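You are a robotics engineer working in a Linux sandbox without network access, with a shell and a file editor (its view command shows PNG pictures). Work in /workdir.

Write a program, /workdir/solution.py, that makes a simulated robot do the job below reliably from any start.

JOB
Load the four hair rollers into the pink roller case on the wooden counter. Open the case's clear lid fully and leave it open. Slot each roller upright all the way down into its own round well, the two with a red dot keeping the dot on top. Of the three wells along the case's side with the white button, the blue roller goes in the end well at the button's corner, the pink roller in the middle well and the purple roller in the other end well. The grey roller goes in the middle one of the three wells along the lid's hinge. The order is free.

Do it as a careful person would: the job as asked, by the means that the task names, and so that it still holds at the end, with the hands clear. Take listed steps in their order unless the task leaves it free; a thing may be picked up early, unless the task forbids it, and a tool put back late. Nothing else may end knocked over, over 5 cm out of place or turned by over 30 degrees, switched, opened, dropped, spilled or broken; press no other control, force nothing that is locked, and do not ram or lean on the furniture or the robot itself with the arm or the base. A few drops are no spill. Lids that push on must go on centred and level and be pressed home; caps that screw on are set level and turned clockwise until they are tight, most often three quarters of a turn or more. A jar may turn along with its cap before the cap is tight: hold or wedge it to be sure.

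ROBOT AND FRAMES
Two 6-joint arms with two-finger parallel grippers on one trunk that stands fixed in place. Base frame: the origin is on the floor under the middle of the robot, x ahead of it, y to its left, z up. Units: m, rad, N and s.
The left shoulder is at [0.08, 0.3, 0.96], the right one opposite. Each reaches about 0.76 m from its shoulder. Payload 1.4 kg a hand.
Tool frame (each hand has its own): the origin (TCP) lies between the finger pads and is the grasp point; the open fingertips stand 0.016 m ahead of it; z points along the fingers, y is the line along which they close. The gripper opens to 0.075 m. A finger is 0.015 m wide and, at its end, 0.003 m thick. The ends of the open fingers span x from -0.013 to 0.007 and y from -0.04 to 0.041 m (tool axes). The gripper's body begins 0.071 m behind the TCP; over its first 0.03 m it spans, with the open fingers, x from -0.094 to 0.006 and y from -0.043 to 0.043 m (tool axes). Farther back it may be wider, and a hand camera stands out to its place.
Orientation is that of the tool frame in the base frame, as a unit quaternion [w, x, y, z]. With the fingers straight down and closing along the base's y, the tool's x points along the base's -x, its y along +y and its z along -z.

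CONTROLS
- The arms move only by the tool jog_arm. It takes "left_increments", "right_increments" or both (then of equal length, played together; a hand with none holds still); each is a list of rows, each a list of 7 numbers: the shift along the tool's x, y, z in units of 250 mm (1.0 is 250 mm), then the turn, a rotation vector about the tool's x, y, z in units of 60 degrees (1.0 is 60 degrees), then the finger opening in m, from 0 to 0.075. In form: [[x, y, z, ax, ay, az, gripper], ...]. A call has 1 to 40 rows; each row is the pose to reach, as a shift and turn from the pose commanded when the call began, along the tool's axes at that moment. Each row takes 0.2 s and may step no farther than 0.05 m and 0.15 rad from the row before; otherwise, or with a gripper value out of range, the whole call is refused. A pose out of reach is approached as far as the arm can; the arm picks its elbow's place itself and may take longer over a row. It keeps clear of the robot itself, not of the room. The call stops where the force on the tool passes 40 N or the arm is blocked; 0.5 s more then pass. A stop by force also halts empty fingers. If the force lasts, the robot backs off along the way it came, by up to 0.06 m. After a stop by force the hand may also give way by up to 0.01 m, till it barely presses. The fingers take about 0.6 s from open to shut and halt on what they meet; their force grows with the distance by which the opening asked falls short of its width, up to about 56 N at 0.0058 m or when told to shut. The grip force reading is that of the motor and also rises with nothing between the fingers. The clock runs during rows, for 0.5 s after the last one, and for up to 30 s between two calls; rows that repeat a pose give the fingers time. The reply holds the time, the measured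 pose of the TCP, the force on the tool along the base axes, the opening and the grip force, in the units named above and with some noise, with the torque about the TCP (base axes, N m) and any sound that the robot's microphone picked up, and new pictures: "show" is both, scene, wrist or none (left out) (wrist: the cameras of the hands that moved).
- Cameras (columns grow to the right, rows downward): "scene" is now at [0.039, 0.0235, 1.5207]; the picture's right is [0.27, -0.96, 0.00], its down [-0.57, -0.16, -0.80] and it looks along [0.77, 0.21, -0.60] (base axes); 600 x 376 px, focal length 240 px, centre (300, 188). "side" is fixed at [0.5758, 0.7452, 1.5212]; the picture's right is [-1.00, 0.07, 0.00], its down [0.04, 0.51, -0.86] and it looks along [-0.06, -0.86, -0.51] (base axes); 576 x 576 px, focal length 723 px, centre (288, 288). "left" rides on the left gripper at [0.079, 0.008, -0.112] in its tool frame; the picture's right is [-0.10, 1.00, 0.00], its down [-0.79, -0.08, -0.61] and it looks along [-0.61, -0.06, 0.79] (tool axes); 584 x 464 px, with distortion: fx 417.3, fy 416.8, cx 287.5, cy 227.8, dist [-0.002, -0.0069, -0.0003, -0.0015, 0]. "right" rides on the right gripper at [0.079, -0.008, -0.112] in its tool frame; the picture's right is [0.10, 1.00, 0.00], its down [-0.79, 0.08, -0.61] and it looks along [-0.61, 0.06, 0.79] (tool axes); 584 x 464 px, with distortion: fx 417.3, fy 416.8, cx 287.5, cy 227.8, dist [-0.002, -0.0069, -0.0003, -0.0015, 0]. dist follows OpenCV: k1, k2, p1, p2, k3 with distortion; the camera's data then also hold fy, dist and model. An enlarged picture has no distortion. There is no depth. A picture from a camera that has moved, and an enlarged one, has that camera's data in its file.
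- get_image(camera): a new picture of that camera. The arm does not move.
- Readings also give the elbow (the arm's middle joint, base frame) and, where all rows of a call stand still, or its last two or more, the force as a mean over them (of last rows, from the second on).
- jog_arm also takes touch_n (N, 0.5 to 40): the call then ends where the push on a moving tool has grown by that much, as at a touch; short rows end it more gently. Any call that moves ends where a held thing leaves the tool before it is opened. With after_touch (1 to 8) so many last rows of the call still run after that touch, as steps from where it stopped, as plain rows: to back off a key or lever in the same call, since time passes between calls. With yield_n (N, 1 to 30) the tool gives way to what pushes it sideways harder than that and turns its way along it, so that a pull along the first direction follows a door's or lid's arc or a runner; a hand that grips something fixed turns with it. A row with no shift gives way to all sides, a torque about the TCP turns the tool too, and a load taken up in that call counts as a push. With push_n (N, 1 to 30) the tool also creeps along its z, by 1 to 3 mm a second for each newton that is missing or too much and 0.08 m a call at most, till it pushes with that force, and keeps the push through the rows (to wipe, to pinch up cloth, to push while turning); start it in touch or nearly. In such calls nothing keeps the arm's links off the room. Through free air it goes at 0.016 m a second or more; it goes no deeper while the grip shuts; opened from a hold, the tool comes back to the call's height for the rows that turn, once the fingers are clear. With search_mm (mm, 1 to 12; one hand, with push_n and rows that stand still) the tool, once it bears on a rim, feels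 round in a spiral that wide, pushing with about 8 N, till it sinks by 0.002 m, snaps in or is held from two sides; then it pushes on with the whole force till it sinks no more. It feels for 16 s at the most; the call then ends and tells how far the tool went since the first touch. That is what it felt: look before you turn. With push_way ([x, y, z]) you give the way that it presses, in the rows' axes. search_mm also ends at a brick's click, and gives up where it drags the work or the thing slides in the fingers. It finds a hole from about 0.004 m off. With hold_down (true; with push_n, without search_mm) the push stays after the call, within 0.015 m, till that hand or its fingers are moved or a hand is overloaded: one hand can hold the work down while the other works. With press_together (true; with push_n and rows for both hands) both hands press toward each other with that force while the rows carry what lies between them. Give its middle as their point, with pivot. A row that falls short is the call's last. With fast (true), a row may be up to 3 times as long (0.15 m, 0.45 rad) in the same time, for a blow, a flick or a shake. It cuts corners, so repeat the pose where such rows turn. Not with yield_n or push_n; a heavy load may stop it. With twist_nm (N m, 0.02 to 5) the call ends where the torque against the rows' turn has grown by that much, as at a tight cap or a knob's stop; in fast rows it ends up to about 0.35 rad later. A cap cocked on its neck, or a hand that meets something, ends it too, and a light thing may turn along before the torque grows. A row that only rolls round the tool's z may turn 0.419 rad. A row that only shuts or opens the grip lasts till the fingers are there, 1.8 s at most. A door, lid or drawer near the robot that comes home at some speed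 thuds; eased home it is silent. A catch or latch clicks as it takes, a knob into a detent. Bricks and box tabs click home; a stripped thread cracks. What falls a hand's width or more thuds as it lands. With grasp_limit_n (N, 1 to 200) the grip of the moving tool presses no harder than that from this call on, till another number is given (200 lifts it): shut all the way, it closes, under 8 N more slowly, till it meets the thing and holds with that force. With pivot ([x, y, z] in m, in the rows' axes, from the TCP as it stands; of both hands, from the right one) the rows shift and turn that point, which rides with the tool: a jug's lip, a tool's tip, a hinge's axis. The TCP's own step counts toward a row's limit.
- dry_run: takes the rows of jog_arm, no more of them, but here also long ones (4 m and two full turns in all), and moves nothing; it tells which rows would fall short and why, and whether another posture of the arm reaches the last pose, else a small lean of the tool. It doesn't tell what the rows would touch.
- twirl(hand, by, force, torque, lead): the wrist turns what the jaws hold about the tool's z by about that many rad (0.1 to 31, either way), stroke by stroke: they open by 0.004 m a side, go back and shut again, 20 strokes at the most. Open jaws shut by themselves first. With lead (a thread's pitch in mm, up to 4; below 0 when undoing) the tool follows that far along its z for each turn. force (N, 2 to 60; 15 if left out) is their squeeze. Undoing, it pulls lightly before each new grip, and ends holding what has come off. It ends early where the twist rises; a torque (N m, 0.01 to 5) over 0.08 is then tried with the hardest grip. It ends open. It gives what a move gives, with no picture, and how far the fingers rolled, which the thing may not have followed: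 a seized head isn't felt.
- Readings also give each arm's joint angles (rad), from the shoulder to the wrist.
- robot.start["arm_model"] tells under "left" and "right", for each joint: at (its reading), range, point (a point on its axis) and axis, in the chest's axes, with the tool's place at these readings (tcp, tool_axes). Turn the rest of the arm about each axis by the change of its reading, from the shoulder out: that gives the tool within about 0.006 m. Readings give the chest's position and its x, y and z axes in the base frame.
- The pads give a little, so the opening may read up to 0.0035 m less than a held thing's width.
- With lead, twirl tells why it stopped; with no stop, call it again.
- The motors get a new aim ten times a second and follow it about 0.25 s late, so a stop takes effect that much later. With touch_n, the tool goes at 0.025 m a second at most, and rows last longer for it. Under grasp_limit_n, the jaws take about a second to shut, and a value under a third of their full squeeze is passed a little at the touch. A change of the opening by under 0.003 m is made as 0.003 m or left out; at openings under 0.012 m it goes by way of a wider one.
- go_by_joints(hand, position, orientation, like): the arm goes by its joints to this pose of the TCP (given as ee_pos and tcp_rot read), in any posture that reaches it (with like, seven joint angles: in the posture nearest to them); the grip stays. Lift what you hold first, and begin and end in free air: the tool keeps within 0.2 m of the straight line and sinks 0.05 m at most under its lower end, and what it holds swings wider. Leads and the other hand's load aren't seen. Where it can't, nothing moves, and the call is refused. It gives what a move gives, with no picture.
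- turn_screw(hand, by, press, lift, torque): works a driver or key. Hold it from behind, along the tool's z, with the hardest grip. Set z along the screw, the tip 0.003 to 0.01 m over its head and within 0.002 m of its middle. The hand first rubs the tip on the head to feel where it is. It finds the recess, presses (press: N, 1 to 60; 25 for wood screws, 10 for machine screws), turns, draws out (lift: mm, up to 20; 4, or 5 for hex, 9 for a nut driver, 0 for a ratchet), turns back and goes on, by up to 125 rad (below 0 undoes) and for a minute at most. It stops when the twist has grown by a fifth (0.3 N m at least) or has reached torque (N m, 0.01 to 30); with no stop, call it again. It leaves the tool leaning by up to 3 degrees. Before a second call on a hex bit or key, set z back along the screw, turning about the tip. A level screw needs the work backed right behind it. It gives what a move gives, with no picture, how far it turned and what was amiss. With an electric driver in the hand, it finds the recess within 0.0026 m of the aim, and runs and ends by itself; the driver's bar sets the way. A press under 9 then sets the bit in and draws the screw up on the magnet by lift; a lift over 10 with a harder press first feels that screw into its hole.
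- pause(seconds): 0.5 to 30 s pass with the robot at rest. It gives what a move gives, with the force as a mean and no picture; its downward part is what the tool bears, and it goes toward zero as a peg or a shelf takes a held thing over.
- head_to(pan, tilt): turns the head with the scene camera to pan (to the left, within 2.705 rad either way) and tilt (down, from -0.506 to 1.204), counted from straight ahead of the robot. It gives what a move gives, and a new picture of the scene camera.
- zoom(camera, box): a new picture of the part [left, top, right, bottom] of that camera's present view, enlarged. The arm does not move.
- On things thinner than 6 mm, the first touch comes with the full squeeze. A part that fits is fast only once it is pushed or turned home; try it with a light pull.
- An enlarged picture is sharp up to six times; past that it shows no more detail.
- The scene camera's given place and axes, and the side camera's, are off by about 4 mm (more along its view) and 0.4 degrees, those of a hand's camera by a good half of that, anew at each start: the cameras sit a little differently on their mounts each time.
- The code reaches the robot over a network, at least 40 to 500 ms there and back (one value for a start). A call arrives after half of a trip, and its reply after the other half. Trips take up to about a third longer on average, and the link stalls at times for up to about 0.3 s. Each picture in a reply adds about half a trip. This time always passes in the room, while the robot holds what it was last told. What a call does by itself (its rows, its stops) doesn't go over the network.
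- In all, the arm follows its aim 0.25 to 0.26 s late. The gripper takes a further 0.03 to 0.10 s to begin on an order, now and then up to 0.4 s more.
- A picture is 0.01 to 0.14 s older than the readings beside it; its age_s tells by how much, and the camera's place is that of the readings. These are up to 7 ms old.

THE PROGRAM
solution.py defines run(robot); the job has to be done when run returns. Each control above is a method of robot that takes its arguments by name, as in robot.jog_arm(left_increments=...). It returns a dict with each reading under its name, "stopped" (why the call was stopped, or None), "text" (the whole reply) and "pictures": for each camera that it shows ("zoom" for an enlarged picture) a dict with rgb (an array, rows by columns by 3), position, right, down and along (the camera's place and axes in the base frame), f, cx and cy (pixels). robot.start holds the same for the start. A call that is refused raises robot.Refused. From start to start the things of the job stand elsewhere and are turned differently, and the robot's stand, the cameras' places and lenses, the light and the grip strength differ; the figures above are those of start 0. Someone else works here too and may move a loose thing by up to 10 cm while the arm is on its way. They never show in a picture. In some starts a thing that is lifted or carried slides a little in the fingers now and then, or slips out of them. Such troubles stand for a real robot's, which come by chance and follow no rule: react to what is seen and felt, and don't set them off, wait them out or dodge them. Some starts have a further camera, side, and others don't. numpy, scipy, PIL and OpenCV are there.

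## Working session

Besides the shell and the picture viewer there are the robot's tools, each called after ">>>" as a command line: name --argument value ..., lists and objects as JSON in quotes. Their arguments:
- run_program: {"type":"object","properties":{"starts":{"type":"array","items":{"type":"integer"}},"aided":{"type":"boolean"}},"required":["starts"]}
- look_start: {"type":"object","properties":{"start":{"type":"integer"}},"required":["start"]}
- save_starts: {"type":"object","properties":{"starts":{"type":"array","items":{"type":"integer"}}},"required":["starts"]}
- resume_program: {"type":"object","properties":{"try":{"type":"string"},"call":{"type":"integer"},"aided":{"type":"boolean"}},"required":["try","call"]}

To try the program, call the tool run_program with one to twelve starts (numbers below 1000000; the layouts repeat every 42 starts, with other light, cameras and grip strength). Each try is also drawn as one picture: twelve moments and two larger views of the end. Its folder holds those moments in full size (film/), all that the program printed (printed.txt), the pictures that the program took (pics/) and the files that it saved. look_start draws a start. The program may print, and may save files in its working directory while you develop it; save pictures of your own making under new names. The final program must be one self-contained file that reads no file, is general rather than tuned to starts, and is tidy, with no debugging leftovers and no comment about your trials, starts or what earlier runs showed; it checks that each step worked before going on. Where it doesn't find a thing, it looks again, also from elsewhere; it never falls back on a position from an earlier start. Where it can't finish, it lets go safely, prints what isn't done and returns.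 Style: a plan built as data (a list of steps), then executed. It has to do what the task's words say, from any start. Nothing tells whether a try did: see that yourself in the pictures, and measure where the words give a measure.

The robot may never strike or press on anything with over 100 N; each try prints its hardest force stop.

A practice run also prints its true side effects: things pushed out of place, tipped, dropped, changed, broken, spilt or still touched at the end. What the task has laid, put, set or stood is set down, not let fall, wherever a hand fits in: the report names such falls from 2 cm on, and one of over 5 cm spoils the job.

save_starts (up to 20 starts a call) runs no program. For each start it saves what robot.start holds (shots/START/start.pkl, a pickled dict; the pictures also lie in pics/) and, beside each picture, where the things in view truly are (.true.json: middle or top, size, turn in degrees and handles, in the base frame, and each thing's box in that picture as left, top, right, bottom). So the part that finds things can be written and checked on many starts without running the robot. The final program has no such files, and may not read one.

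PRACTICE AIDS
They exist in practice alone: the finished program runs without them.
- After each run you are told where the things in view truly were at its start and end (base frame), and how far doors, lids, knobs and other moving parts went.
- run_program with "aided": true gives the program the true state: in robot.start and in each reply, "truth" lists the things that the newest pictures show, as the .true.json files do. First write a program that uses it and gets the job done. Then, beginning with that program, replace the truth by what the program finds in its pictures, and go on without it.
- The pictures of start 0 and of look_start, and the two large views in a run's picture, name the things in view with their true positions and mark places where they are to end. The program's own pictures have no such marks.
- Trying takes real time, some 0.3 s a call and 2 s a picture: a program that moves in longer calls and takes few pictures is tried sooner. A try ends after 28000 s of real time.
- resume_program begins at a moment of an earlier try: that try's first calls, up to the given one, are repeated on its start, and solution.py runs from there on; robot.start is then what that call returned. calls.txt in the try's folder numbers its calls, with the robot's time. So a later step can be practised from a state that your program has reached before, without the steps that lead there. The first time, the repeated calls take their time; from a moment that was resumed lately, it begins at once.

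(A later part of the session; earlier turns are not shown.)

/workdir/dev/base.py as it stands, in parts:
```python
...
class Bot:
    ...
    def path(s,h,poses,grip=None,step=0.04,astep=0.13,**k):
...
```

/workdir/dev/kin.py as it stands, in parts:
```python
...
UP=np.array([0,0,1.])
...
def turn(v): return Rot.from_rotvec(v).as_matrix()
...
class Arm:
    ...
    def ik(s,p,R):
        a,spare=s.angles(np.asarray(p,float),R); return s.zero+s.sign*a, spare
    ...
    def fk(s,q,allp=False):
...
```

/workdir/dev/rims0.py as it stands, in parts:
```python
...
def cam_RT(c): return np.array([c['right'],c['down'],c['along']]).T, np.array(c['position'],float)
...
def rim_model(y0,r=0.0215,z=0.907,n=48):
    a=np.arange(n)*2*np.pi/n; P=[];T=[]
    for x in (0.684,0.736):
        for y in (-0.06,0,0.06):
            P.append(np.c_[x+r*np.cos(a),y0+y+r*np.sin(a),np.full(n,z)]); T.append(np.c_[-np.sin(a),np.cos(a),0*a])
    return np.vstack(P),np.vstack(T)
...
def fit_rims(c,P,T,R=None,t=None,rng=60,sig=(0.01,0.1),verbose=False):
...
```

>>> run_program --starts '[0,3]' --aided true

```text
start 0: the program ran to its end; ended at 115 s after 97 calls; force stops 0; side effects: none; picture: runs/004_start0/film.png
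truly, at the start (base frame, m): heated roller set lid middle [0.689, -0.01, 0.938], turned to -0.0 degrees (shut 0.0, open 105.0); heated roller middle [0.496, 0.068, 0.88], turned -174.0 degrees; back middle roller well top [0.736, -0.01, 0.885], turned -90.0 degrees; heated roller middle [0.571, 0.173, 0.88], turned -137.0 degrees; front left roller well top [0.684, 0.05, 0.885], turned -90.0 degrees; hair curler middle [0.552, -0.036, 0.88], turned 52.0 degrees; front middle roller well top [0.684, -0.01, 0.885], turned -90.0 degrees; hair curler middle [0.536, -0.232, 0.88], turned -87.0 degrees; front right roller well top [0.684, -0.07, 0.885], turned -90.0 degrees; morning pill organiser Sunday lid middle [0.525, 0.347, 0.872], turned to -0.0 degrees (shut 0.0, open 115.0); morning pill organiser Friday lid middle [0.523, 0.409, 0.872], turned to -0.0 degrees (shut 0.0, open 115.0); morning pill organiser Thursday lid middle [0.522, 0.44, 0.872], turned to -0.0 degrees (shut 0.0, open 115.0); morning pill organiser middle [0.525, 0.44, 0.86], turned -88.0 degrees; morning pill organiser Wednesday lid middle [0.521, 0.471, 0.872], turned to -0.0 degrees (shut 0.0, open 115.0); morning pill organiser Tuesday lid middle [0.52, 0.502, 0.872], turned to -0.0 degrees (shut 0.0, open 115.0); face cloth middle [0.595, -0.48, 0.855], its own corners [[0.474, -0.424, 0.853], [0.474, -0.427, 0.859], [0.713, -0.429, 0.859], [0.714, -0.426, 0.853]], 59% lying open
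truly, at the end (base frame, m): heated roller set lid middle [0.689, -0.01, 0.938], turned to -0.0 degrees (shut 0.0, open 105.0); heated roller middle [0.496, 0.068, 0.88], turned -174.0 degrees; back middle roller well top [0.736, -0.01, 0.885], turned -90.0 degrees; heated roller middle [0.571, 0.173, 0.88], turned -137.0 degrees; front left roller well top [0.684, 0.05, 0.885], turned -90.0 degrees; hair curler middle [0.552, -0.036, 0.88], turned 52.0 degrees; front middle roller well top [0.684, -0.01, 0.885], turned -90.0 degrees; hair curler middle [0.536, -0.232, 0.88], turned -87.0 degrees; front right roller well top [0.684, -0.07, 0.885], turned -90.0 degrees; morning pill organiser Sunday lid middle [0.525, 0.347, 0.872], turned to -0.0 degrees (shut 0.0, open 115.0); morning pill organiser middle [0.525, 0.44, 0.86], turned -88.0 degrees; morning pill organiser Wednesday lid middle [0.521, 0.471, 0.872], turned to -0.0 degrees (shut 0.0, open 115.0); morning pill organiser Tuesday lid middle [0.52, 0.502, 0.872], turned to -0.0 degrees (shut 0.0, open 115.0); morning pill organiser Monday lid middle [0.519, 0.533, 0.872], turned to -0.0 degrees (shut 0.0, open 115.0); face cloth middle [0.595, -0.48, 0.855], its own corners [[0.474, -0.424, 0.853], [0.474, -0.427, 0.859], [0.713, -0.429, 0.859], [0.714, -0.426, 0.853]], 59% lying open; inhaler cup middle [0.62, 0.53, 0.885], turned -90.0 degrees
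truly, parts that move: heated roller set lid turns from 0 (shut) to 105 (open) degrees: -0 at the start, -0 to -0 on the way, -0 at the end; morning pill organiser Sunday lid turns from 0 (shut) to 115 (open) degrees: -0 at the start, -0 to -0 on the way, -0 at the end; morning pill organiser Friday lid turns from 0 (shut) to 115 (open) degrees: -0 at the start, -0 to -0 on the way, -0 at the end; morning pill organiser Thursday lid turns from 0 (shut) to 115 (open) degrees: -0 at the start, -0 to -0 on the way, -0 at the end; morning pill organiser Wednesday lid turns from 0 (shut) to 115 (open) degrees: -0 at the start, -0 to -0 on the way, -0 at the end; morning pill organiser Tuesday lid turns from 0 (shut) to 115 (open) degrees: -0 at the start, -0 to -0 on the way, -0 at the end; heated roller set power button slides from 0 (shut) to 3 (open) mm: -0 at the start, -0 to -0 on the way, -0 at the end; aroma diffuser lid turns from 0 (shut) to 105 (open) degrees: -0 at the start, -0 to -0 on the way, -0 at the end
 0.588 -0.03   1.   ] err [-3.  -0.9 -7.1] [ 0.4  0.2 -0.1] F [3.1, 2.5, 1.3] gap 0.0752 
73 r [ 0.584 -0.03   1.   ] err [ -3.3  -1.2 -13.8] [-0.   1.  -0.1] F [6.5, 3.5, 2.3] gap 0.0752 
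74 r [ 0.58 -0.03  1.  ] err [ -2.4  -2.4 -13. ] [ 0.   0.9 -0.1] F [-0.9, -1.1, -0.8] gap 0.0752 
75 r [ 0.576 -0.03   1.   ] err [ -2.5  -2.9 -11.1] [0.  0.9 0.2] F [6.4, 3.1, 2.2] gap 0.0752 
76 r [ 0.572 -0.03   1.   ] err [ -2.7  -1.7 -11.9] [-0.1  0.9  0.3] F [7.4, 3.7, 2.6] gap 0.0752 
77 r [ 0.58 -0.03  1.  ] err [-3.6 -0.8  3.5] [ 0.8 -0.9  0.1] F [-9.8, -5.3, -3.7] gap 0.0752 
78 r [ 0.58  -0.026  1.   ] err [-2.7 -1.8  0.1] [ 0.6 -0.5  0.3] F [-6.5, -4.3, -2.5] gap 0.0752 
79 r [ 0.58  -0.022  1.   ] err [-2.1 -2.3  0.9] [ 0.7 -0.7  0.2] F [-6.1, -4.8, -2.6] gap 0.0752 
80 r [ 0.58  -0.018  1.   ] err [-3.2 -2.8  0.5] [ 0.6 -0.7  0.3] F [-6.6, -3.5, -3.2] gap 0.0752 
81 r [ 0.58  -0.022  1.   ] err [-2.4  0.2  0.6] [ 0.7 -0.7  0.2] F [2.0, 0.9, 1.2] gap 0.0752 
82 r [ 0.58  -0.026  1.   ] err [-3.9  1.3 -5.5] [ 0.3 -0.   0.1] F [3.6, 2.0, 1.7] gap 0.0752 
83 r [ 0.58 -0.03  1.  ] err [ -3.4  -0.2 -10.1] [-0.   0.7 -0.2] F [6.2, 3.9, 1.7] gap 0.0752 
84 r [ 0.58  -0.034  1.   ] err [ -3.8  -0.4 -12.2] [-0.1  0.9 -0.1] F [2.6, 1.8, 0.3] gap 0.0752 
85 r [ 0.58  -0.038  1.   ] err [ -3.   -1.  -12.2] [-0.1  0.9 -0.2] F [1.7, 1.6, 0.1] gap 0.0752 
86 r [ 0.58 -0.03  1.  ] err [-0.9 -4.2 -3.4] [ 0.5 -0.1 -0.1] F [-9.0, -5.3, -4.0] gap 0.0752 
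87 r [ 0.58  -0.03   1.004] err [-1.9 -2.7 -3.5] [ 0.6 -0.3  0.2] F [-3.9, -2.7, -2.2] gap 0.0752 
88 r [ 0.58  -0.03   1.008] err [-2.3 -2.  -2.1] [ 0.5 -0.4  0.3] F [-4.0, -2.0, -2.1] gap 0.0752 
89 r [ 0.58  -0.03   1.012] err [-2.4 -2.2  1. ] [ 0.6 -0.6  0.2] F [-7.4, -3.5, -3.5] gap 0.0752 
90 r [ 0.58  -0.03   1.008] err [-2.3 -2.2  4.4] [ 0.6 -0.7  0.2] F [1.1, 0.9, 2.0] gap 0.0752 
91 r [ 0.58  -0.03   1.004] err [-4.  -3.1 -2.2] [0.3 0.2 0.2] F [1.1, 0.6, 1.6] gap 0.0752 
92 r [ 0.58 -0.03  1.  ] err [-3.  -2.1 -0.6] [0.4 0.  0.3] F [3.6, 2.5, 2.1] gap 0.0752 
93 r [ 0.58  -0.03   0.996] err [-3.1 -2.3 -2.2] [0.3 0.1 0.2] F [2.0, 0.5, 1.6] gap 0.0752 
94 r [ 0.58  -0.03   0.992] err [-3.  -1.9 -4.1] [0.3 0.2 0.2] F [6.1, 2.0, 4.2] gap 0.0752 
95 r [ 0.58 -0.03  1.  ] err [-2.5 -1.9 -4.2] [0.4 0.  0.3] F [-4.6, -2.7, -2.4] gap 0.0752 
96 r [ 0.48 -0.2   1.02] err [-0.2 -2.  -5.1] [ 0.4 -0.3 -0.1] F [6.3, 0.4, 2.1] gap 0.0752 
97 r [ 0.4  -0.3   0.96] err [ 0.9  1.8 -1.3] [ 0.5 -1.4  0.6] F [-0.9, 0.5, 0.8] gap 0.0752

start 3: the program ran to its end; ended at 123 s after 97 calls; force stops 0; side effects: none; picture: runs/004_start3/film.png
truly, at the start (base frame, m): heated roller set lid middle [0.689, -0.01, 0.938], turned to -0.0 degrees (shut 0.0, open 105.0); heated roller middle [0.52, 0.013, 0.88], turned 168.0 degrees; back middle roller well top [0.736, -0.01, 0.885], turned -90.0 degrees; heated roller middle [0.575, 0.15, 0.88], turned 70.0 degrees; front left roller well top [0.684, 0.05, 0.885], turned -90.0 degrees; hair curler middle [0.576, -0.049, 0.88], turned 133.0 degrees; front middle roller well top [0.684, -0.01, 0.885], turned -90.0 degrees; hair curler middle [0.529, -0.183, 0.88], turned 24.0 degrees; front right roller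 well top [0.684, -0.07, 0.885], turned -90.0 degrees; morning pill organiser Sunday lid middle [0.525, 0.347, 0.872], turned to -0.0 degrees (shut 0.0, open 115.0); morning pill organiser Saturday lid middle [0.524, 0.378, 0.872], turned to -0.0 degrees (shut 0.0, open 115.0); morning pill organiser Friday lid middle [0.523, 0.409, 0.872], turned to -0.0 degrees (shut 0.0, open 115.0); morning pill organiser Thursday lid middle [0.522, 0.44, 0.872], turned to -0.0 degrees (shut 0.0, open 115.0); morning pill organiser middle [0.525, 0.44, 0.86], turned -88.0 degrees; morning pill organiser Wednesday lid middle [0.521, 0.471, 0.872], turned to -0.0 degrees (shut 0.0, open 115.0); morning pill organiser Tuesday lid middle [0.52, 0.502, 0.872], turned to -0.0 degrees (shut 0.0, open 115.0)
truly, at the end (base frame, m): heated roller set lid middle [0.689, -0.01, 0.938], turned to -0.0 degrees (shut 0.0, open 105.0); heated roller middle [0.52, 0.013, 0.88], turned 168.0 degrees; back middle roller well top [0.736, -0.01, 0.885], turned -90.0 degrees; heated roller middle [0.575, 0.15, 0.88], turned 70.0 degrees; front left roller well top [0.684, 0.05, 0.885], turned -90.0 degrees; hair curler middle [0.576, -0.049, 0.88], turned 133.0 degrees; front middle roller well top [0.684, -0.01, 0.885], turned -90.0 degrees; hair curler middle [0.529, -0.183, 0.88], turned 24.0 degrees; front right roller well top [0.684, -0.07, 0.885], turned -90.0 degrees; morning pill organiser Sunday lid middle [0.525, 0.347, 0.872], turned to -0.0 degrees (shut 0.0, open 115.0); morning pill organiser Saturday lid middle [0.524, 0.378, 0.872], turned to -0.0 degrees (shut 0.0, open 115.0); morning pill organiser Friday lid middle [0.523, 0.409, 0.872], turned to -0.0 degrees (shut 0.0, open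 115.0); morning pill organiser Thursday lid middle [0.522, 0.44, 0.872], turned to -0.0 degrees (shut 0.0, open 115.0); morning pill organiser middle [0.525, 0.44, 0.86], turned -88.0 degrees; morning pill organiser Tuesday lid middle [0.52, 0.502, 0.872], turned to -0.0 degrees (shut 0.0, open 115.0); saline cap middle [0.61, 0.44, 0.972], turned -90.0 degrees
truly, parts that move: heated roller set lid turns from 0 (shut) to 105 (open) degrees: -0 at the start, -0 to -0 on the way, -0 at the end; morning pill organiser Sunday lid turns from 0 (shut) to 115 (open) degrees: -0 at the start, -0 to -0 on the way, -0 at the end; morning pill organiser Saturday lid turns from 0 (shut) to 115 (open) degrees: -0 at the start, -0 to -0 on the way, -0 at the end; morning pill organiser Friday lid turns from 0 (shut) to 115 (open) degrees: -0 at the start, -0 to -0 on the way, -0 at the end; morning pill organiser Thursday lid turns from 0 (shut) to 115 (open) degrees: -0 at the start, -0 to -0 on the way, -0 at the end; morning pill organiser Wednesday lid turns from 0 (shut) to 115 (open) degrees: -0 at the start, -0 to -0 on the way, -0 at the end; morning pill organiser Tuesday lid turns from 0 (shut) to 115 (open) degrees: -0 at the start, -0 to -0 on the way, -0 at the end; heated roller set power button slides from 0 (shut) to 3 (open) mm: -0 at the start, -0 to -0 on the way, -0 at the end
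 -2.7] gap 0.0749 
72 r [ 0.588 -0.03   1.   ] err [-3.9 -1.1 -5.6] [ 0.6  0.7 -0.4] F [3.7, 2.3, 1.3] gap 0.0749 
73 r [ 0.584 -0.03   1.   ] err [ -4.4  -1.8 -14.3] [ 0.1  1.6 -0.2] F [6.3, 3.1, 1.2] gap 0.0749 
74 r [ 0.58 -0.03  1.  ] err [ -3.8  -2.7 -13.2] [ 0.   1.6 -0.1] F [12.2, 5.8, 3.4] gap 0.0749 
75 r [ 0.576 -0.03   1.   ] err [ -3.8  -1.9 -13.3] [0.1 1.6 0. ] F [10.2, 5.6, 3.7] gap 0.0749 
76 r [ 0.572 -0.03   1.   ] err [ -4.3  -2.5 -13.1] [0.1 1.7 0.2] F [5.0, 2.5, 0.4] gap 0.0749 
77 r [ 0.58 -0.03  1.  ] err [-6.8 -1.3 -1.3] [0.8 0.6 0.1] F [-11.0, -5.7, -5.2] gap 0.0749 
78 r [ 0.58  -0.026  1.   ] err [-5.2 -2.8 -1.7] [0.8 0.4 0.1] F [-5.7, -3.5, -2.9] gap 0.0749 
79 r [ 0.58  -0.022  1.   ] err [-4.5 -2.4 -0.9] [0.9 0.3 0.2] F [-6.5, -4.2, -2.8] gap 0.0749 
80 r [ 0.58  -0.018  1.   ] err [-5.1 -2.2 -0.5] [1.  0.3 0.4] F [-5.7, -3.5, -2.3] gap 0.0749 
81 r [ 0.58  -0.022  1.   ] err [-4.8  0.2 -0.5] [1.  0.3 0.1] F [2.4, 1.1, 2.9] gap 0.0749 
82 r [ 0.58  -0.026  1.   ] err [-5.9  1.4 -7.2] [0.5 1.  0.2] F [2.5, 2.1, 0.7] gap 0.0749 
83 r [ 0.58 -0.03  1.  ] err [ -4.7  -0.2 -10.9] [ 0.3  1.3 -0.3] F [4.4, 3.6, 1.8] gap 0.0749 
84 r [ 0.58  -0.034  1.   ] err [ -4.5  -0.1 -11.9] [ 0.1  1.5 -0.3] F [7.5, 4.3, 1.9] gap 0.0749 
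85 r [ 0.58  -0.038  1.   ] err [ -4.6  -0.5 -12.6] [ 0.1  1.6 -0.3] F [6.8, 3.9, 2.4] gap 0.0749 
86 r [ 0.58 -0.03  1.  ] err [-4.9 -3.8 -9.6] [ 0.3  1.2 -0. ] F [-6.2, -3.1, -2.9] gap 0.0749 
87 r [ 0.58  -0.03   1.004] err [-4.4 -2.6 -7.9] [0.5 0.9 0. ] F [-1.7, 0.1, -1.2] gap 0.0749 
88 r [ 0.58  -0.03   1.008] err [-4.6 -2.9 -9.2] [ 0.5  1.  -0. ] F [-3.5, -1.4, -2.6] gap 0.0749 
89 r [ 0.58  -0.03   1.012] err [-4.3 -2.2 -6.9] [0.5 0.8 0. ] F [-4.8, -2.8, -3.6] gap 0.0749 
90 r [ 0.58  -0.03   1.008] err [-4.4 -2.4 -3.8] [0.7 0.6 0.1] F [3.4, 2.4, 2.4] gap 0.0749 
91 r [ 0.58  -0.03   1.004] err [-5.  -2.5 -4.5] [0.4 0.9 0.1] F [-1.8, -0.5, 0.1] gap 0.0749 
92 r [ 0.58 -0.03  1.  ] err [-4.4 -2.  -3.7] [0.5 0.8 0.1] F [9.2, 3.6, 3.7] gap 0.0749 
93 r [ 0.58  -0.03   0.996] err [-5.3 -2.7 -6.3] [0.3 1.1 0.1] F [2.7, 1.0, 2.2] gap 0.0749 
94 r [ 0.58  -0.03   0.992] err [-5.  -2.3 -6.1] [0.4 1.  0.1] F [3.2, 0.9, 1.9] gap 0.0749 
95 r [ 0.58 -0.03  1.  ] err [ -5.3  -2.7 -10.1] [0.3 1.2 0.1] F [-6.4, -3.9, -3.4] gap 0.0749 
96 r [ 0.48 -0.2   1.02] err [ 0.8 -1.9 -6.1] [ 0.4  0.  -0.6] F [5.4, 1.4, 2.4] gap 0.0749 
97 r [ 0.4  -0.3   0.96] err [-3.   0.3 -1. ] [ 0.8 -0.3  0.4] F [-2.5, 0.9, -0.4] gap 0.0749
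```

```bash
cd /workdir; cat > dev/t3.py <<'E'
import sys,pickle; sys.path.insert(0,'dev')
from rims0 import *; from kin import *
np.set_printoptions(precision=1,suppress=True,linewidth=200)
def qR(q): return Rot.from_quat([q[1],q[2],q[3],q[0]]).as_matrix()
P,T=rim_model(-0.01)
out={}
for run in sys.argv[1:]:
  st,log=pickle.load(open(f'runs/{run}/log.pkl','rb'))
  A={h:Arm(st,h) for h in ('left','right')}
  prev={h:A[h].at for h in A}; rows=[]
  for i,(n,k,o,cmd) in enumerate(log):
    if n!='jog_arm': continue
    h='left' if 'left_increments' in k else 'right'
    q=np.array(o[h+'_joint angles'])[A[h].k]; qc=A[h].ik(*cmd[h])[0]
    r=dict(h=h,q=q,qc=qc,dq=qc-prev[h],i=i,p=np.array(o[h+'_ee_pos']),Rm=qR(o[h+'_tcp_rot']),F=o[h+'_wrist_force']); prev[h]=qc
    if h in o['pictures']:
        c=o['pictures'][h]; R0,t0=cam_RT(c); R,t,nn,m=fit_rims(c,P,T,rng=70)
        r.update(R=R,t=t,R0=R0,t0=t0,n=nn)
    rows.append(r)
  out[run]=(st,rows)
pickle.dump(out,open('dev/cal1.pkl','wb'))
E
python3 dev/t3.py 004_start0 004_start3; cat > dev/t4.py <<'E'
import sys,pickle; sys.path.insert(0,'dev')
from kin import *
np.set_printoptions(precision=1,suppress=True,linewidth=200)
D=pickle.load(open('dev/cal1.pkl','rb'))
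st,rows=D['004_start0']
for r in rows:
    if r['h']=='right' and r['i']<88: print(r['i'],'dq',(r['dq']*1000).round().astype(int),'lag',((r['qc']-r['q'])*1000).round().astype(int))
E
python3 dev/t4.py
```

```text
49 dq [   5 -156 -101   50    6    6] lag [  9   2 -48  39   7   7]
50 dq [ 215  -84  -44 -270  -76 -110] lag [ 12   8 -48  18   3   1]
51 dq [  59  371 -395  -55 -143  323] lag [ 10  27 -56  33   3  12]
52 dq [  -6 -250  346 -163   51  190] lag [  4  17 -49  31   8   9]
53 dq [ 639  281 -402  424 1022  878] lag [ -3  42 -79  52   8   3]
54 dq [ -40 -409  660 -688 -299 -321] lag [ -7   5 -33  27  -6  -3]
55 dq [-335  -72   24  149 -359 -541] lag [  1  15 -51  33  -1  -5]
56 dq [-388  217 -295  296 -568 -506] lag [ 10  31 -60  41   5   0]
57 dq [ 806   21  196 -416 1241  333] lag [  3  24 -40  23  11   3]
58 dq [-523  146 -419  213 -840 -576] lag [  6  41 -91  63   5  -1]
59 dq [  83   94 -154   69   57  591] lag [  5  35 -69  49   5  11]
60 dq [-437 -449  663 -301 -579 -758] lag [  2 -14 -16  31   4  -7]
61 dq [ 370 -272  203   97  559  652] lag [ -3   2 -22  32   4   1]
62 dq [   1  295 -443  315   48 -158] lag [  2  35 -57  43  12  -2]
63 dq [ 447  347 -181 -134  725 1260] lag [  2  34 -65  47   7   6]
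64 dq [-161 -122  218 -290 -368 -792] lag [ -6  -3 -28  21  -5  -4]
65 dq [-390 -402  347  154 -659 -605] lag [ -1  -1 -28  33   1  -9]
66 dq [ 369  399 -408  124  793  559] lag [  1  28 -49  39   9   7]
67 dq [-223  302 -518   73 -568 -384] lag [  4  49 -91  55   5  -7]
68 dq [ -4  21 -36  15  -3  -3] lag [  3  47 -90  58   5  -6]
69 dq [ -4  22 -39  16  -3  -3] lag [ -1  49 -94  61   3  -8]
70 dq [ -4  24 -41  18  -3  -3] lag [  0  49 -98  62   4 -10]
71 dq [  4 -24  41 -18   3   3] lag [  1  28 -77  50   5  -7]
72 dq [  4 -22  39 -16   3   3] lag [  1  14 -69  41   7  -5]
73 dq [  4 -21  36 -15   3   3] lag [  5  12 -61  36   8  -2]
74 dq [  4 -20  35 -14   3   3] lag [  6  10 -54  30  11   1]
75 dq [  4 -20  33 -13   3   3] lag [  5   9 -51  29   8   2]
76 dq [ -8  40 -67  27  -5  -5] lag [  0  43 -70  46   5  -2]
77 dq [  7  11 -19   8   5   5] lag [  4  35 -64  45   8   2]
78 dq [  7  12 -20   9   5   5] lag [  4  38 -71  49  10   3]
79 dq [  7  12 -21   9   5   5] lag [  4  45 -85  56   9   5]
80 dq [ -7 -12  21  -9  -5  -5] lag [  0  35 -66  46   4   0]
81 dq [ -7 -12  20  -9  -5  -5] lag [ -3  23 -61  41   1  -5]
82 dq [ -7 -11  19  -8  -5  -5] lag [ -2  14 -58  34   0  -9]
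83 dq [ -7 -11  19  -8  -5  -5] lag [ -2  11 -58  34   2  -8]
84 dq [ -7 -11  18  -7  -5  -5] lag [  2   7 -52  29   2  -6]
85 dq [ 14  21 -36  15  10  10] lag [  9  28 -61  41  10   2]
86 dq [  0   4 -23  19   0   0] lag [  5  32 -72  49  10   2]
87 dq [  0   5 -24  20   0   0] lag [  5  37 -75  50  10   2]
```

```bash
cd /workdir; cat > dev/t4.py <<'E'
import sys,pickle; sys.path.insert(0,'dev')
from kin import *
np.set_printoptions(precision=1,suppress=True,linewidth=200)
D=pickle.load(open('dev/cal1.pkl','rb'))
for run in D:
  st,rows=D[run]
  for h in ('left','right'):
    a=Arm(st,h); print(run,h)
    for r in rows:
      if r['h']==h and 'R' in r:
        dR=r['R']@r['R0'].T; p=dR@(r['p']-r['t0'])+r['t']; Rt=dR@r['Rm']
        dq=a.ik(p,Rt)[0]-a.ik(r['p'],r['Rm'])[0]
        if run=='004_start0' or h=='right': print(r['i'],r['n'],'q',np.round(r['q'],1),'dp',(p-r['p'])*1000,'dr_tool',np.degrees(Rot.from_matrix(r['Rm'].T@Rt).as_rotvec()),'dq',(dq*1000).round().astype(int), ''.join('+' if x>0 else '-' for x in r['dq']))
E
python3 dev/t4.py
```

```text
004_start0 left
3 260 q [ 0.4  0.4  1.2  0.8  1.6 -0.5] dp [  3.3   3.3 -12.8] dr_tool [ 2.9  2.4 -3.6] dq [-25  68 -81  73 -39  41] ++-++-
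4 266 q [0.8 0.6 1.  1.  2.1 0.6] dp [ 10.   10.1 -12.9] dr_tool [-1.1  3.2 -1.5] dq [-42  49 -50  46 -39  15] ++-+++
5 240 q [ 0.1  0.2  1.8  0.3  1.1 -0.3] dp [ 1.8  0.7 -7.3] dr_tool [ 1.5  2.5 -5.3] dq [-15  55 -66  72 -27  55] --+---
6 266 q [ 0.3  0.3  1.4  0.6  1.5 -0.5] dp [  3.7   1.3 -13.2] dr_tool [ 2.6  2.5 -3.8] dq [-21  64 -72  69 -38  45] ++-++-
7 274 q [0.7 0.2 1.6 0.6 2.  0.4] dp [ 10.9   8.1 -13.8] dr_tool [ 0.   3.2 -1.5] dq [-48  47 -32  26 -54   8] +-++++
8 260 q [0.5 0.6 1.  0.8 1.7 0.3] dp [  6.6   4.8 -13.6] dr_tool [-0.1  3.4 -2.8] dq [-27  71 -88  73 -35  36] -+-+--
9 265 q [ 0.6  0.2  1.6  0.6  1.9 -0. ] dp [  9.1   5.5 -15.1] dr_tool [ 1.3  3.3 -2.1] dq [-41  59 -44  36 -50  23] +-+-+-
10 245 q [ 0.8  0.2  1.8  0.3  2.2 -0.1] dp [ 11.8   5.8 -14.4] dr_tool [ 1.7  3.  -1.1] dq [-46  51 -46  39 -58  18] +++-+-
11 262 q [ 0.5  0.2  1.6  0.4  1.8 -0.2] dp [  6.8   2.3 -15.1] dr_tool [ 1.6  3.2 -2.5] dq [-27  60 -52  49 -40  36] ---+--
12 232 q [ 0.1  0.   2.1 -0.1  1.  -0.8] dp [  2.5  -1.8 -12.5] dr_tool [ 2.9  1.6 -5.4] dq [ -9  57 -60  71 -25  55] --+---
13 268 q [ 0.2  0.1  1.7  0.7  1.3 -0.6] dp [ 2.2 -1.9 -9.9] dr_tool [ 2.7  1.5 -4.4] dq [-14  58 -49  43 -34  50] ++-+++
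14 247 q [0.4 0.2 1.6 0.7 1.4 0.4] dp [ 5.8  5.4 -8.7] dr_tool [-0.1  3.2 -4.1] dq [-32  62 -59  58 -37  34] ++-+++
15 239 q [ 0.5 -0.1  2.   0.4  1.7 -0.5] dp [  5.8   1.7 -15.1] dr_tool [ 2.8  2.5 -3.3] dq [-33  66 -44  37 -46  38] +-+-+-
16 252 q [ 0.2 -0.   2.1 -0.1  1.2 -0.7] dp [  3.9  -0.6 -13.1] dr_tool [ 3.   2.  -4.5] dq [-17  57 -58  67 -37  48] -++---
17 225 q [0.5 0.3 1.7 0.  1.8 0.4] dp [ 10.1   5.1 -14.6] dr_tool [-0.3  3.6 -2.1] dq [-35  59 -65  64 -48  31] ++-+++
18 246 q [ 0.2  0.4  1.2  0.9  1.1 -0.3] dp [ 2.8 -1.5 -7. ] dr_tool [ 1.8  2.2 -5.1] dq [-11  69 -81  67 -28  53] -+-+--
19 262 q [0.5 0.8 0.9 0.7 1.6 0.1] dp [  6.4   6.9 -14.4] dr_tool [ 1.1  3.7 -3.1] dq [ -31   95 -145  112  -46   34] ++--++
22 265 q [0.5 0.8 0.8 0.7 1.6 0.1] dp [  4.7   4.7 -14.7] dr_tool [ 1.   3.7 -2.9] dq [ -24  111 -178  130  -40   36] -+-+--
27 258 q [0.5 0.7 1.  0.7 1.6 0.1] dp [  7.2   7.3 -15.4] dr_tool [ 0.8  3.7 -3.1] dq [ -31   89 -127  101  -41   34] +-+-++
31 253 q [0.5 0.7 0.9 0.7 1.6 0. ] dp [  5.6   4.6 -15.2] dr_tool [ 1.   3.7 -3. ] dq [ -25   92 -134  105  -39   36] --+---
36 259 q [0.5 0.8 0.9 0.7 1.6 0.1] dp [  7.1   7.2 -14.3] dr_tool [ 0.8  3.7 -3. ] dq [ -30   97 -149  114  -41   35] ++-+++
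40 257 q [0.5 0.8 0.8 0.7 1.6 0.1] dp [  5.1   4.5 -15.9] dr_tool [ 1.   3.8 -2.9] dq [ -24  100 -149  114  -39   35] -+-+--
45 256 q [0.5 0.8 0.9 0.7 1.6 0.1] dp [  5.9   5.  -15.4] dr_tool [ 1.   3.8 -2.9] dq [ -26   94 -139  108  -40   35] --+---
004_start0 right
51 264 q [0.3 0.6 1.1 0.7 1.3 0.2] dp [-5.  -2.6  0.7] dr_tool [ 0.3 -0.   0.4] dq [ -2 -25  36 -10   4   5] ++---+
52 260 q [0.3 0.3 1.5 0.6 1.4 0.4] dp [-3.4 -0.8  0.8] dr_tool [ 0.  -0.1  0.2] dq [  0 -15  18  -4   2   4] --+-++
53 260 q [0.9 0.6 1.1 1.  2.4 1.3] dp [-3.   0.9 -2.6] dr_tool [ 0.  -0.3 -0.4] dq [ 8 -3 16 -6  8  3] ++-+++
54 254 q [0.9 0.2 1.7 0.3 2.1 1. ] dp [-4.7  1.9 -2.9] dr_tool [ 0.1 -0.2 -0.6] dq [15 -2 13 -6 15  0] --+---
55 270 q [0.5 0.1 1.8 0.5 1.8 0.4] dp [-3.8  0.9 -0.4] dr_tool [ 0.2 -0.1 -0.1] dq [  9 -10  14  -3  10   5] --++--
56 249 q [ 0.1  0.3  1.5  0.7  1.2 -0.1] dp [-2.9 -0.8  2. ] dr_tool [ 0.1 -0.4  0.3] dq [ -1 -17  18  -7   0   7] -+-+--
57 217 q [0.9 0.4 1.7 0.3 2.4 0.2] dp [-3.9 -0.3 -3.4] dr_tool [-0.2 -0.1 -0.8] dq [  7  -7  24 -15   2  -8] +++-++
58 266 q [ 0.4  0.5  1.3  0.5  1.6 -0.3] dp [-4.  -1.1  0. ] dr_tool [ 0.2 -0.2  0.1] dq [  2 -20  32 -15   3   3] -+-+--
59 261 q [0.5 0.6 1.1 0.6 1.7 0.3] dp [-3.4 -2.1 -1.2] dr_tool [ 0.  -0.  -0.1] dq [  0 -20  36 -16   1  -2] ++-+++
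60 264 q [ 0.1  0.2  1.7  0.3  1.1 -0.5] dp [-4.4 -2.4  0.7] dr_tool [-0.  -0.1  0.6] dq [ -7 -17  18   0  -7   6] --+---
61 266 q [ 0.4 -0.1  1.9  0.4  1.6  0.2] dp [-3.8 -0.1 -0.2] dr_tool [-0.2 -0.1 -0.2] dq [  4 -15  16  -4  -1   0] +-++++
62 268 q [0.4 0.2 1.5 0.7 1.7 0. ] dp [-4.6  2.3  0.3] dr_tool [-0.2 -0.4  0. ] dq [ 10 -18  23 -11   3   7] ++-++-
63 242 q [0.9 0.5 1.4 0.6 2.4 1.3] dp [-3.7  1.  -2.7] dr_tool [-0.1 -0.2 -0.6] dq [  9  -4  18 -10   8  -3] ++--++
64 224 q [0.7 0.4 1.5 0.3 2.  0.5] dp [-4.6  0.8 -2.1] dr_tool [-0.1 -0.  -0.4] dq [  9 -10  22 -11   5  -2] --+---
65 261 q [ 0.3  0.   1.9  0.5  1.4 -0.1] dp [-3.3 -0.4  1.9] dr_tool [ 0.1 -0.4  0.1] dq [  2 -17  14  -3   2   4] --++--
66 251 q [0.7 0.4 1.5 0.6 2.2 0.4] dp [-3.2 -0.2 -1.1] dr_tool [-0.1 -0.1 -0.3] dq [  5 -11  20  -9   2  -3] ++-+++
67 256 q [0.5 0.7 1.  0.6 1.6 0. ] dp [-4.5 -0.  -1.2] dr_tool [0.2 0.  0. ] dq [  6 -21  39 -17   9   4] -+-+--
70 259 q [0.5 0.7 0.9 0.7 1.6 0. ] dp [-4.6 -0.  -0.9] dr_tool [-0.1  0.  -0.1] dq [  4 -25  45 -20   1   1] -+-+--
75 259 q [0.5 0.7 1.  0.6 1.6 0. ] dp [-3.3 -2.4 -1.6] dr_tool [0.  0.1 0. ] dq [ -1 -19  36 -14   0   0] +-+-++
79 263 q [0.5 0.7 0.9 0.7 1.6 0. ] dp [-3.5 -2.4 -1.1] dr_tool [ 0.1  0.1 -0. ] dq [  0 -23  42 -18   1   0] ++-+++
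84 262 q [0.5 0.7 1.  0.6 1.6 0. ] dp [-4.9 -0.  -1.5] dr_tool [-0.1  0.1 -0.1] dq [  4 -22  42 -18   2   1] --+---
88 261 q [0.5 0.7 0.9 0.7 1.6 0. ] dp [-3.6 -2.6 -0.9] dr_tool [-0. -0.  0.] dq [ -1 -27  49 -22  -1  -1] -+-+--
93 258 q [0.5 0.7 1.  0.6 1.6 0. ] dp [-3.5 -2.7 -1.3] dr_tool [0.  0.1 0. ] dq [ -2 -21  40 -16  -1  -1] --+---
004_start3 left
004_start3 right
51 259 q [0.3 0.6 1.1 0.8 1.3 0.2] dp [-10.9   2.3  11.1] dr_tool [-1.4 -4.2  1.8] dq [   4 -118  175 -138   -4   52] ++---+
52 261 q [0.3 0.3 1.5 0.6 1.4 0.4] dp [-10.5   4.9  13.1] dr_tool [-2.5 -3.8  1.7] dq [  10  -96  121 -106   -6   51] --+-++
53 249 q [0.9 0.6 1.1 1.  2.4 1.3] dp [-13.1  14.8   1.8] dr_tool [-3.  -0.5  5.5] dq [ 41 -53  99 -84  14  93] ++-+++
54 254 q [0.9 0.2 1.7 0.3 2.1 1. ] dp [-16.5  12.6  10.1] dr_tool [-3.3 -1.6  4.3] dq [ 50 -49  67 -73  32  72] --+---
55 255 q [0.5 0.2 1.7 0.5 1.8 0.4] dp [-11.2   7.6  10.2] dr_tool [-2.4 -3.8  3.3] dq [ 26 -82  97 -90  11  61] --++--
56 249 q [ 0.1  0.3  1.5  0.8  1.2 -0.1] dp [-9.7 -0.7 11.3] dr_tool [-0.4 -4.3  1.3] dq [  -8 -103  123  -99  -14   46] -+-+--
57 188 q [1.  0.4 1.6 0.4 2.4 0.3] dp [-15.9   8.8   2.4] dr_tool [-1.6 -2.9  5.3] dq [ 39 -58  93 -89  15  71] +++-++
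58 260 q [ 0.4  0.5  1.2  0.6  1.6 -0.3] dp [-14.   3.  10.] dr_tool [ 0.6 -4.4  2.7] dq [  11 -110  165 -132   -4   53] -+-+--
59 248 q [0.5 0.6 1.1 0.6 1.6 0.3] dp [-13.9   4.8  10.1] dr_tool [-1.9 -4.   2.6] dq [  16 -115  184 -145    0   52] ++-+++
60 246 q [ 0.1  0.2  1.7  0.3  1.1 -0.5] dp [-13.8  -4.4  13.1] dr_tool [ 1.1 -3.8  1. ] dq [-21 -93 103 -81 -30  41] --+---
61 260 q [ 0.4 -0.1  1.9  0.4  1.6  0.2] dp [-13.2   5.9  11.3] dr_tool [-1.7 -4.4  2.6] dq [ 23 -93  88 -76   3  56] +-++++
62 263 q [0.4 0.2 1.5 0.8 1.7 0. ] dp [-10.6   5.4   8.2] dr_tool [-0.9 -4.7  3.1] dq [  15  -96  119 -105   -1   58] ++-++-
63 239 q [0.9 0.5 1.3 0.6 2.4 1.3] dp [-12.8  10.6   6.2] dr_tool [-3.2 -0.3  5.4] dq [ 34 -58  99 -95  13  72] ++--++
64 205 q [0.7 0.4 1.5 0.3 2.  0.5] dp [-15.3   9.    8.2] dr_tool [-2.7 -3.1  4.1] dq [  32  -75  117 -110   10   58] --+---
65 247 q [ 0.3  0.   1.9  0.5  1.4 -0.1] dp [-11.3   2.7  11.1] dr_tool [-0.2 -4.4  1.7] dq [  8 -92  91 -78  -5  51] --++--
66 232 q [0.7 0.4 1.5 0.6 2.2 0.4] dp [-12.2   9.8   5. ] dr_tool [-2.2 -3.2  4.8] dq [  31  -75  112 -103   10   67] ++-+++
67 254 q [0.5 0.7 1.  0.7 1.6 0.1] dp [-14.2   5.4   9.8] dr_tool [-0.8 -4.5  2.7] dq [  17 -126  212 -165    5   56] -+-+--
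70 253 q [0.5 0.8 0.9 0.7 1.6 0. ] dp [-14.8   5.3   9.1] dr_tool [-1.  -4.4  2.5] dq [  16 -142  247 -182    0   53] -+-+--
75 264 q [0.5 0.7 1.  0.6 1.6 0. ] dp [-12.7   3.8   8.8] dr_tool [-0.9 -4.2  2.7] dq [  12 -118  197 -154   -2   53] +-+-++
79 255 q [0.5 0.7 0.9 0.7 1.6 0.1] dp [-13.7   3.4   8.9] dr_tool [-0.9 -4.3  2.7] dq [  12 -133  229 -173   -1   53] ++-+++
84 259 q [0.5 0.7 1.  0.7 1.6 0. ] dp [-14.    5.5   9.1] dr_tool [-1.  -4.2  2.5] dq [  16 -123  207 -158    0   54] --+---
88 256 q [0.5 0.7 0.9 0.7 1.6 0. ] dp [-13.6   3.3   9.1] dr_tool [-0.9 -4.4  2.7] dq [  12 -136  232 -173   -1   53] -+-+--
93 261 q [0.5 0.7 1.  0.6 1.6 0. ] dp [-13.    3.6   9.5] dr_tool [-0.9 -4.2  2.7] dq [  12 -121  202 -156   -1   53] --+---
```

```bash
cd /workdir; cat > dev/t5.py <<'E'
import sys,pickle; sys.path.insert(0,'dev')
from kin import *
np.set_printoptions(precision=1,suppress=True,linewidth=200)
D=pickle.load(open('dev/cal1.pkl','rb'))
def grav(a,q):
    p,R,pts,axs=a.fk(q,True)
    coms=[(pts[1]+pts[2])/2,(pts[2]+pts[3])/2,pts[3],p+R@[-0.044,0,-0.12]]; m=[1.4,1.0,0.5,0.9]
    return np.array([sum(mm*9.81*np.cross(c-pts[j],-UP)@axs[j] for k,(c,mm) in enumerate(zip(coms,m)) if k+1>=min(j,4) ) for j in range(6)])
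for run in D:
  st,rows=D[run]
  for h in ('left','right'):
    a=Arm(st,h); S=[]
    for r in rows:
      if r['h']==h and 'R' in r and r['n']>200:
        S.append((a.ik(r['p'],r['Rm'])[0],np.sign(r['dq']),r['Rm'].T@(r['t0']-r['p']),r['Rm'].T@r['R0'],r['t'],r['R']))
    G=[grav(a,s[0]) for s in S]
    print(run,h,len(S))
    for name,mask in (('off',[1,0,0,0,0]),('off+mount',[1,1,0,0,0]),('off+mount+bl',[1,1,1,0,0]),('+grav',[1,1,1,1,0]),('+base',[1,1,1,1,1])):
      mk=np.repeat(mask,6)
      def res(x):
        x=x*mk; o=[]
        for (q,sg,tc,Rc,t,R),g in zip(S,G):
            p,Rt=a.fk(q+x[:6]-x[12:18]*sg+x[18:24]*g)
            Rb=turn(x[27:30]); p=Rb@(p-a.pt[1])+a.pt[1]+x[24:27]; Rt=Rb@Rt
            tt=p+Rt@(tc+x[6:9]); RR=Rt@turn(x[9:12])@Rc
            o.append(np.r_[(tt+0.15*RR[:,2]-t-0.15*R[:,2])*1000,np.degrees(Rot.from_matrix(RR@R.T).as_rotvec())*4])
        return np.array(o)
      sig=np.repeat([0.1,0.004,0.01,0.01,0.01],6)
      r=least_squares(lambda x:np.r_[res(x).ravel()/0.4,x/sig],np.zeros(30)); e=res(r.x)
      print('  ',name,'rms mm',np.round(e[:,:3].std(0),2).tolist(),'deg',np.round(e[:,3:].std(0)/4,2).tolist(),*[(r.x[i*6:i*6+6]*1000).round(1) for i in range(5) if mask[i]])
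E
python3 dev/t5.py
```

```text
004_start0 left 23
   off rms mm [2.16, 3.68, 2.67] deg [0.18, 0.36, 0.2] [-27.4  56.9 -57.7  57.  -39.9  38.1]
   off+mount rms mm [1.19, 1.43, 1.35] deg [0.19, 0.24, 0.2] [-25.3  25.7 -25.8  63.4 -30.2  38.8] [-5.6  0.6  9.   8.7 -3.6 -0.5]
   off+mount+bl rms mm [0.99, 1.2, 1.23] deg [0.15, 0.24, 0.2] [-24.6  28.8 -28.1  63.  -30.6  38.2] [-5.5  0.7  8.1  7.6 -3.9 -0.4] [ 2.7  0.5 -0.8  0.5  2.4  2.9]
   +grav rms mm [0.75, 1.31, 0.96] deg [0.16, 0.23, 0.18] [-24.9  32.5 -20.2  46.7 -33.4  37.9] [-5.1  0.8  8.8  4.8 -4.8 -0.3] [ 2.6  0.7 -0.4  0.3  1.9  2.8] [-0.  -0.4 -2.  26.9  9.6 -0. ]
   +base rms mm [0.78, 0.84, 0.61] deg [0.08, 0.11, 0.18] [-11.4  14.1  14.4  45.9 -35.7  55.8] [-4.3 -0.9  6.2  1.5 -5.3  0.2] [2.6 1.3 1.1 1.1 3.1 2.4] [ 0.   0.4 -4.3 24.3 16.6 -0. ] [ 10.4   6.   -1.8   7.4 -11.2  -0. ]
004_start0 right 23
   off rms mm [0.73, 2.09, 1.79] deg [0.24, 0.13, 0.24] [  2.5 -10.9  16.8  -3.2   0.8   0.5]
   off+mount rms mm [0.6, 1.16, 0.9] deg [0.11, 0.15, 0.25] [-2.1  7.4 -3.3  4.7 -5.  -1.2] [ 2.2  1.1 -3.8  1.8 -9.7 -0.5]
   off+mount+bl rms mm [0.52, 0.92, 0.89] deg [0.1, 0.13, 0.24] [-2.1  8.2 -3.6  3.9 -3.7 -1.3] [ 2.3  1.1 -4.2  0.5 -9.2 -0.5] [1.7 0.3 0.5 1.9 1.9 1.7]
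   +grav rms mm [0.49, 0.94, 0.85] deg [0.1, 0.12, 0.18] [-1.7  3.  75.1 -4.6 -2.  -0.8] [  2.2   1.1  -3.   -0.5 -11.6  -0.4] [1.6 0.6 0.3 1.5 1.1 1.5] [  0.    0.3 -14.6  17.9  23.4  -0. ]
   +base rms mm [0.49, 0.82, 0.4] deg [0.07, 0.09, 0.13] [ -4.6  19.1 -25.9   4.3  -8.6   4.7] [ 1.1  0.4 -1.1 -2.5 -5.2 -0.1] [1.5 0.5 0.5 1.7 1.2 1.6] [ 0.   0.3  3.8  2.9 34.1  0. ] [ -2.5  -0.7  -0.2  -2.5 -20.6  -0. ]
004_start3 left 23
   off rms mm [1.01, 1.02, 1.02] deg [0.11, 0.12, 0.17] [  0.8  16.5 -16.   30.6   8.4 -40.8]
   off+mount rms mm [0.92, 1.02, 0.91] deg [0.09, 0.14, 0.17] [ -2.4  16.2 -17.2  32.7   5.  -42.8] [-0.1 -1.5  0.3 -1.9 -0.2  0.3]
   off+mount+bl rms mm [0.73, 0.84, 0.83] deg [0.08, 0.13, 0.17] [ -2.   18.7 -18.5  31.7   4.7 -43.3] [-0.1 -1.4 -0.5 -2.5 -0.2  0.4] [ 2.   0.7 -0.   0.5  1.4  2. ]
   +grav rms mm [0.69, 0.87, 0.81] deg [0.08, 0.11, 0.15] [ -2.1  17.2 -23.   24.7   4.1 -43.3] [ 0.1 -1.4  0.2 -3.2 -0.8  0.4] [ 1.9  0.7 -0.1  0.2  0.9  1.9] [-0.   0.   0.7 12.8 10.  -0. ]
   +base rms mm [0.65, 0.8, 0.43] deg [0.05, 0.06, 0.15] [ -0.6  22.  -12.2  19.   -0.9 -34.6] [ 0.6 -0.8  0.1 -0.9  1.3  0.1] [2.1 0.8 0.5 0.5 1.8 1.7] [ 0.   0.1  0.8 15.1 20.6 -0. ] [  2.8   0.8   0.1   4.  -18.2  -0. ]
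004_start3 right 22
   off rms mm [2.57, 6.51, 6.02] deg [0.19, 0.19, 0.18] [  15.3  -83.8  117.5 -101.5   -2.8   54.3]
   off+mount rms mm [1.58, 2.08, 2.51] deg [0.25, 0.12, 0.27] [  4.4 -21.8  43.3 -81.6 -15.1  48.2] [  9.9   1.5 -13.7   3.  -16.9   0.1]
   off+mount+bl rms mm [1.46, 1.48, 2.19] deg [0.22, 0.21, 0.24] [  3.5 -23.1  55.2 -95.2 -13.   47.8] [  8.5   2.2 -15.7   0.8 -13.4  -0.1] [2.4 4.3 8.1 3.4 2.4 0.9]
   +grav rms mm [1.5, 1.47, 1.38] deg [0.17, 0.23, 0.2] [   4.6  -48.2  252.  -119.9  -11.9   48.4] [  8.7   1.9 -13.    0.9 -15.   -0.1] [2.  5.  6.4 1.8 1.8 1.1] [ -0.    2.  -36.1  43.1  20.   -0. ]
   +base rms mm [0.52, 0.76, 0.49] deg [0.07, 0.09, 0.12] [ -2.1  22.   -8.3 -79.3 -24.9  57.1] [ 4.5  2.6 -1.  -0.1 -4.  -0.1] [1.5 1.2 1.7 1.2 1.6 1.5] [-0.  -0.1 -0.1 13.  21.7 -0. ] [-19.7  -9.5   1.   -9.8 -21.4   0.2]
```

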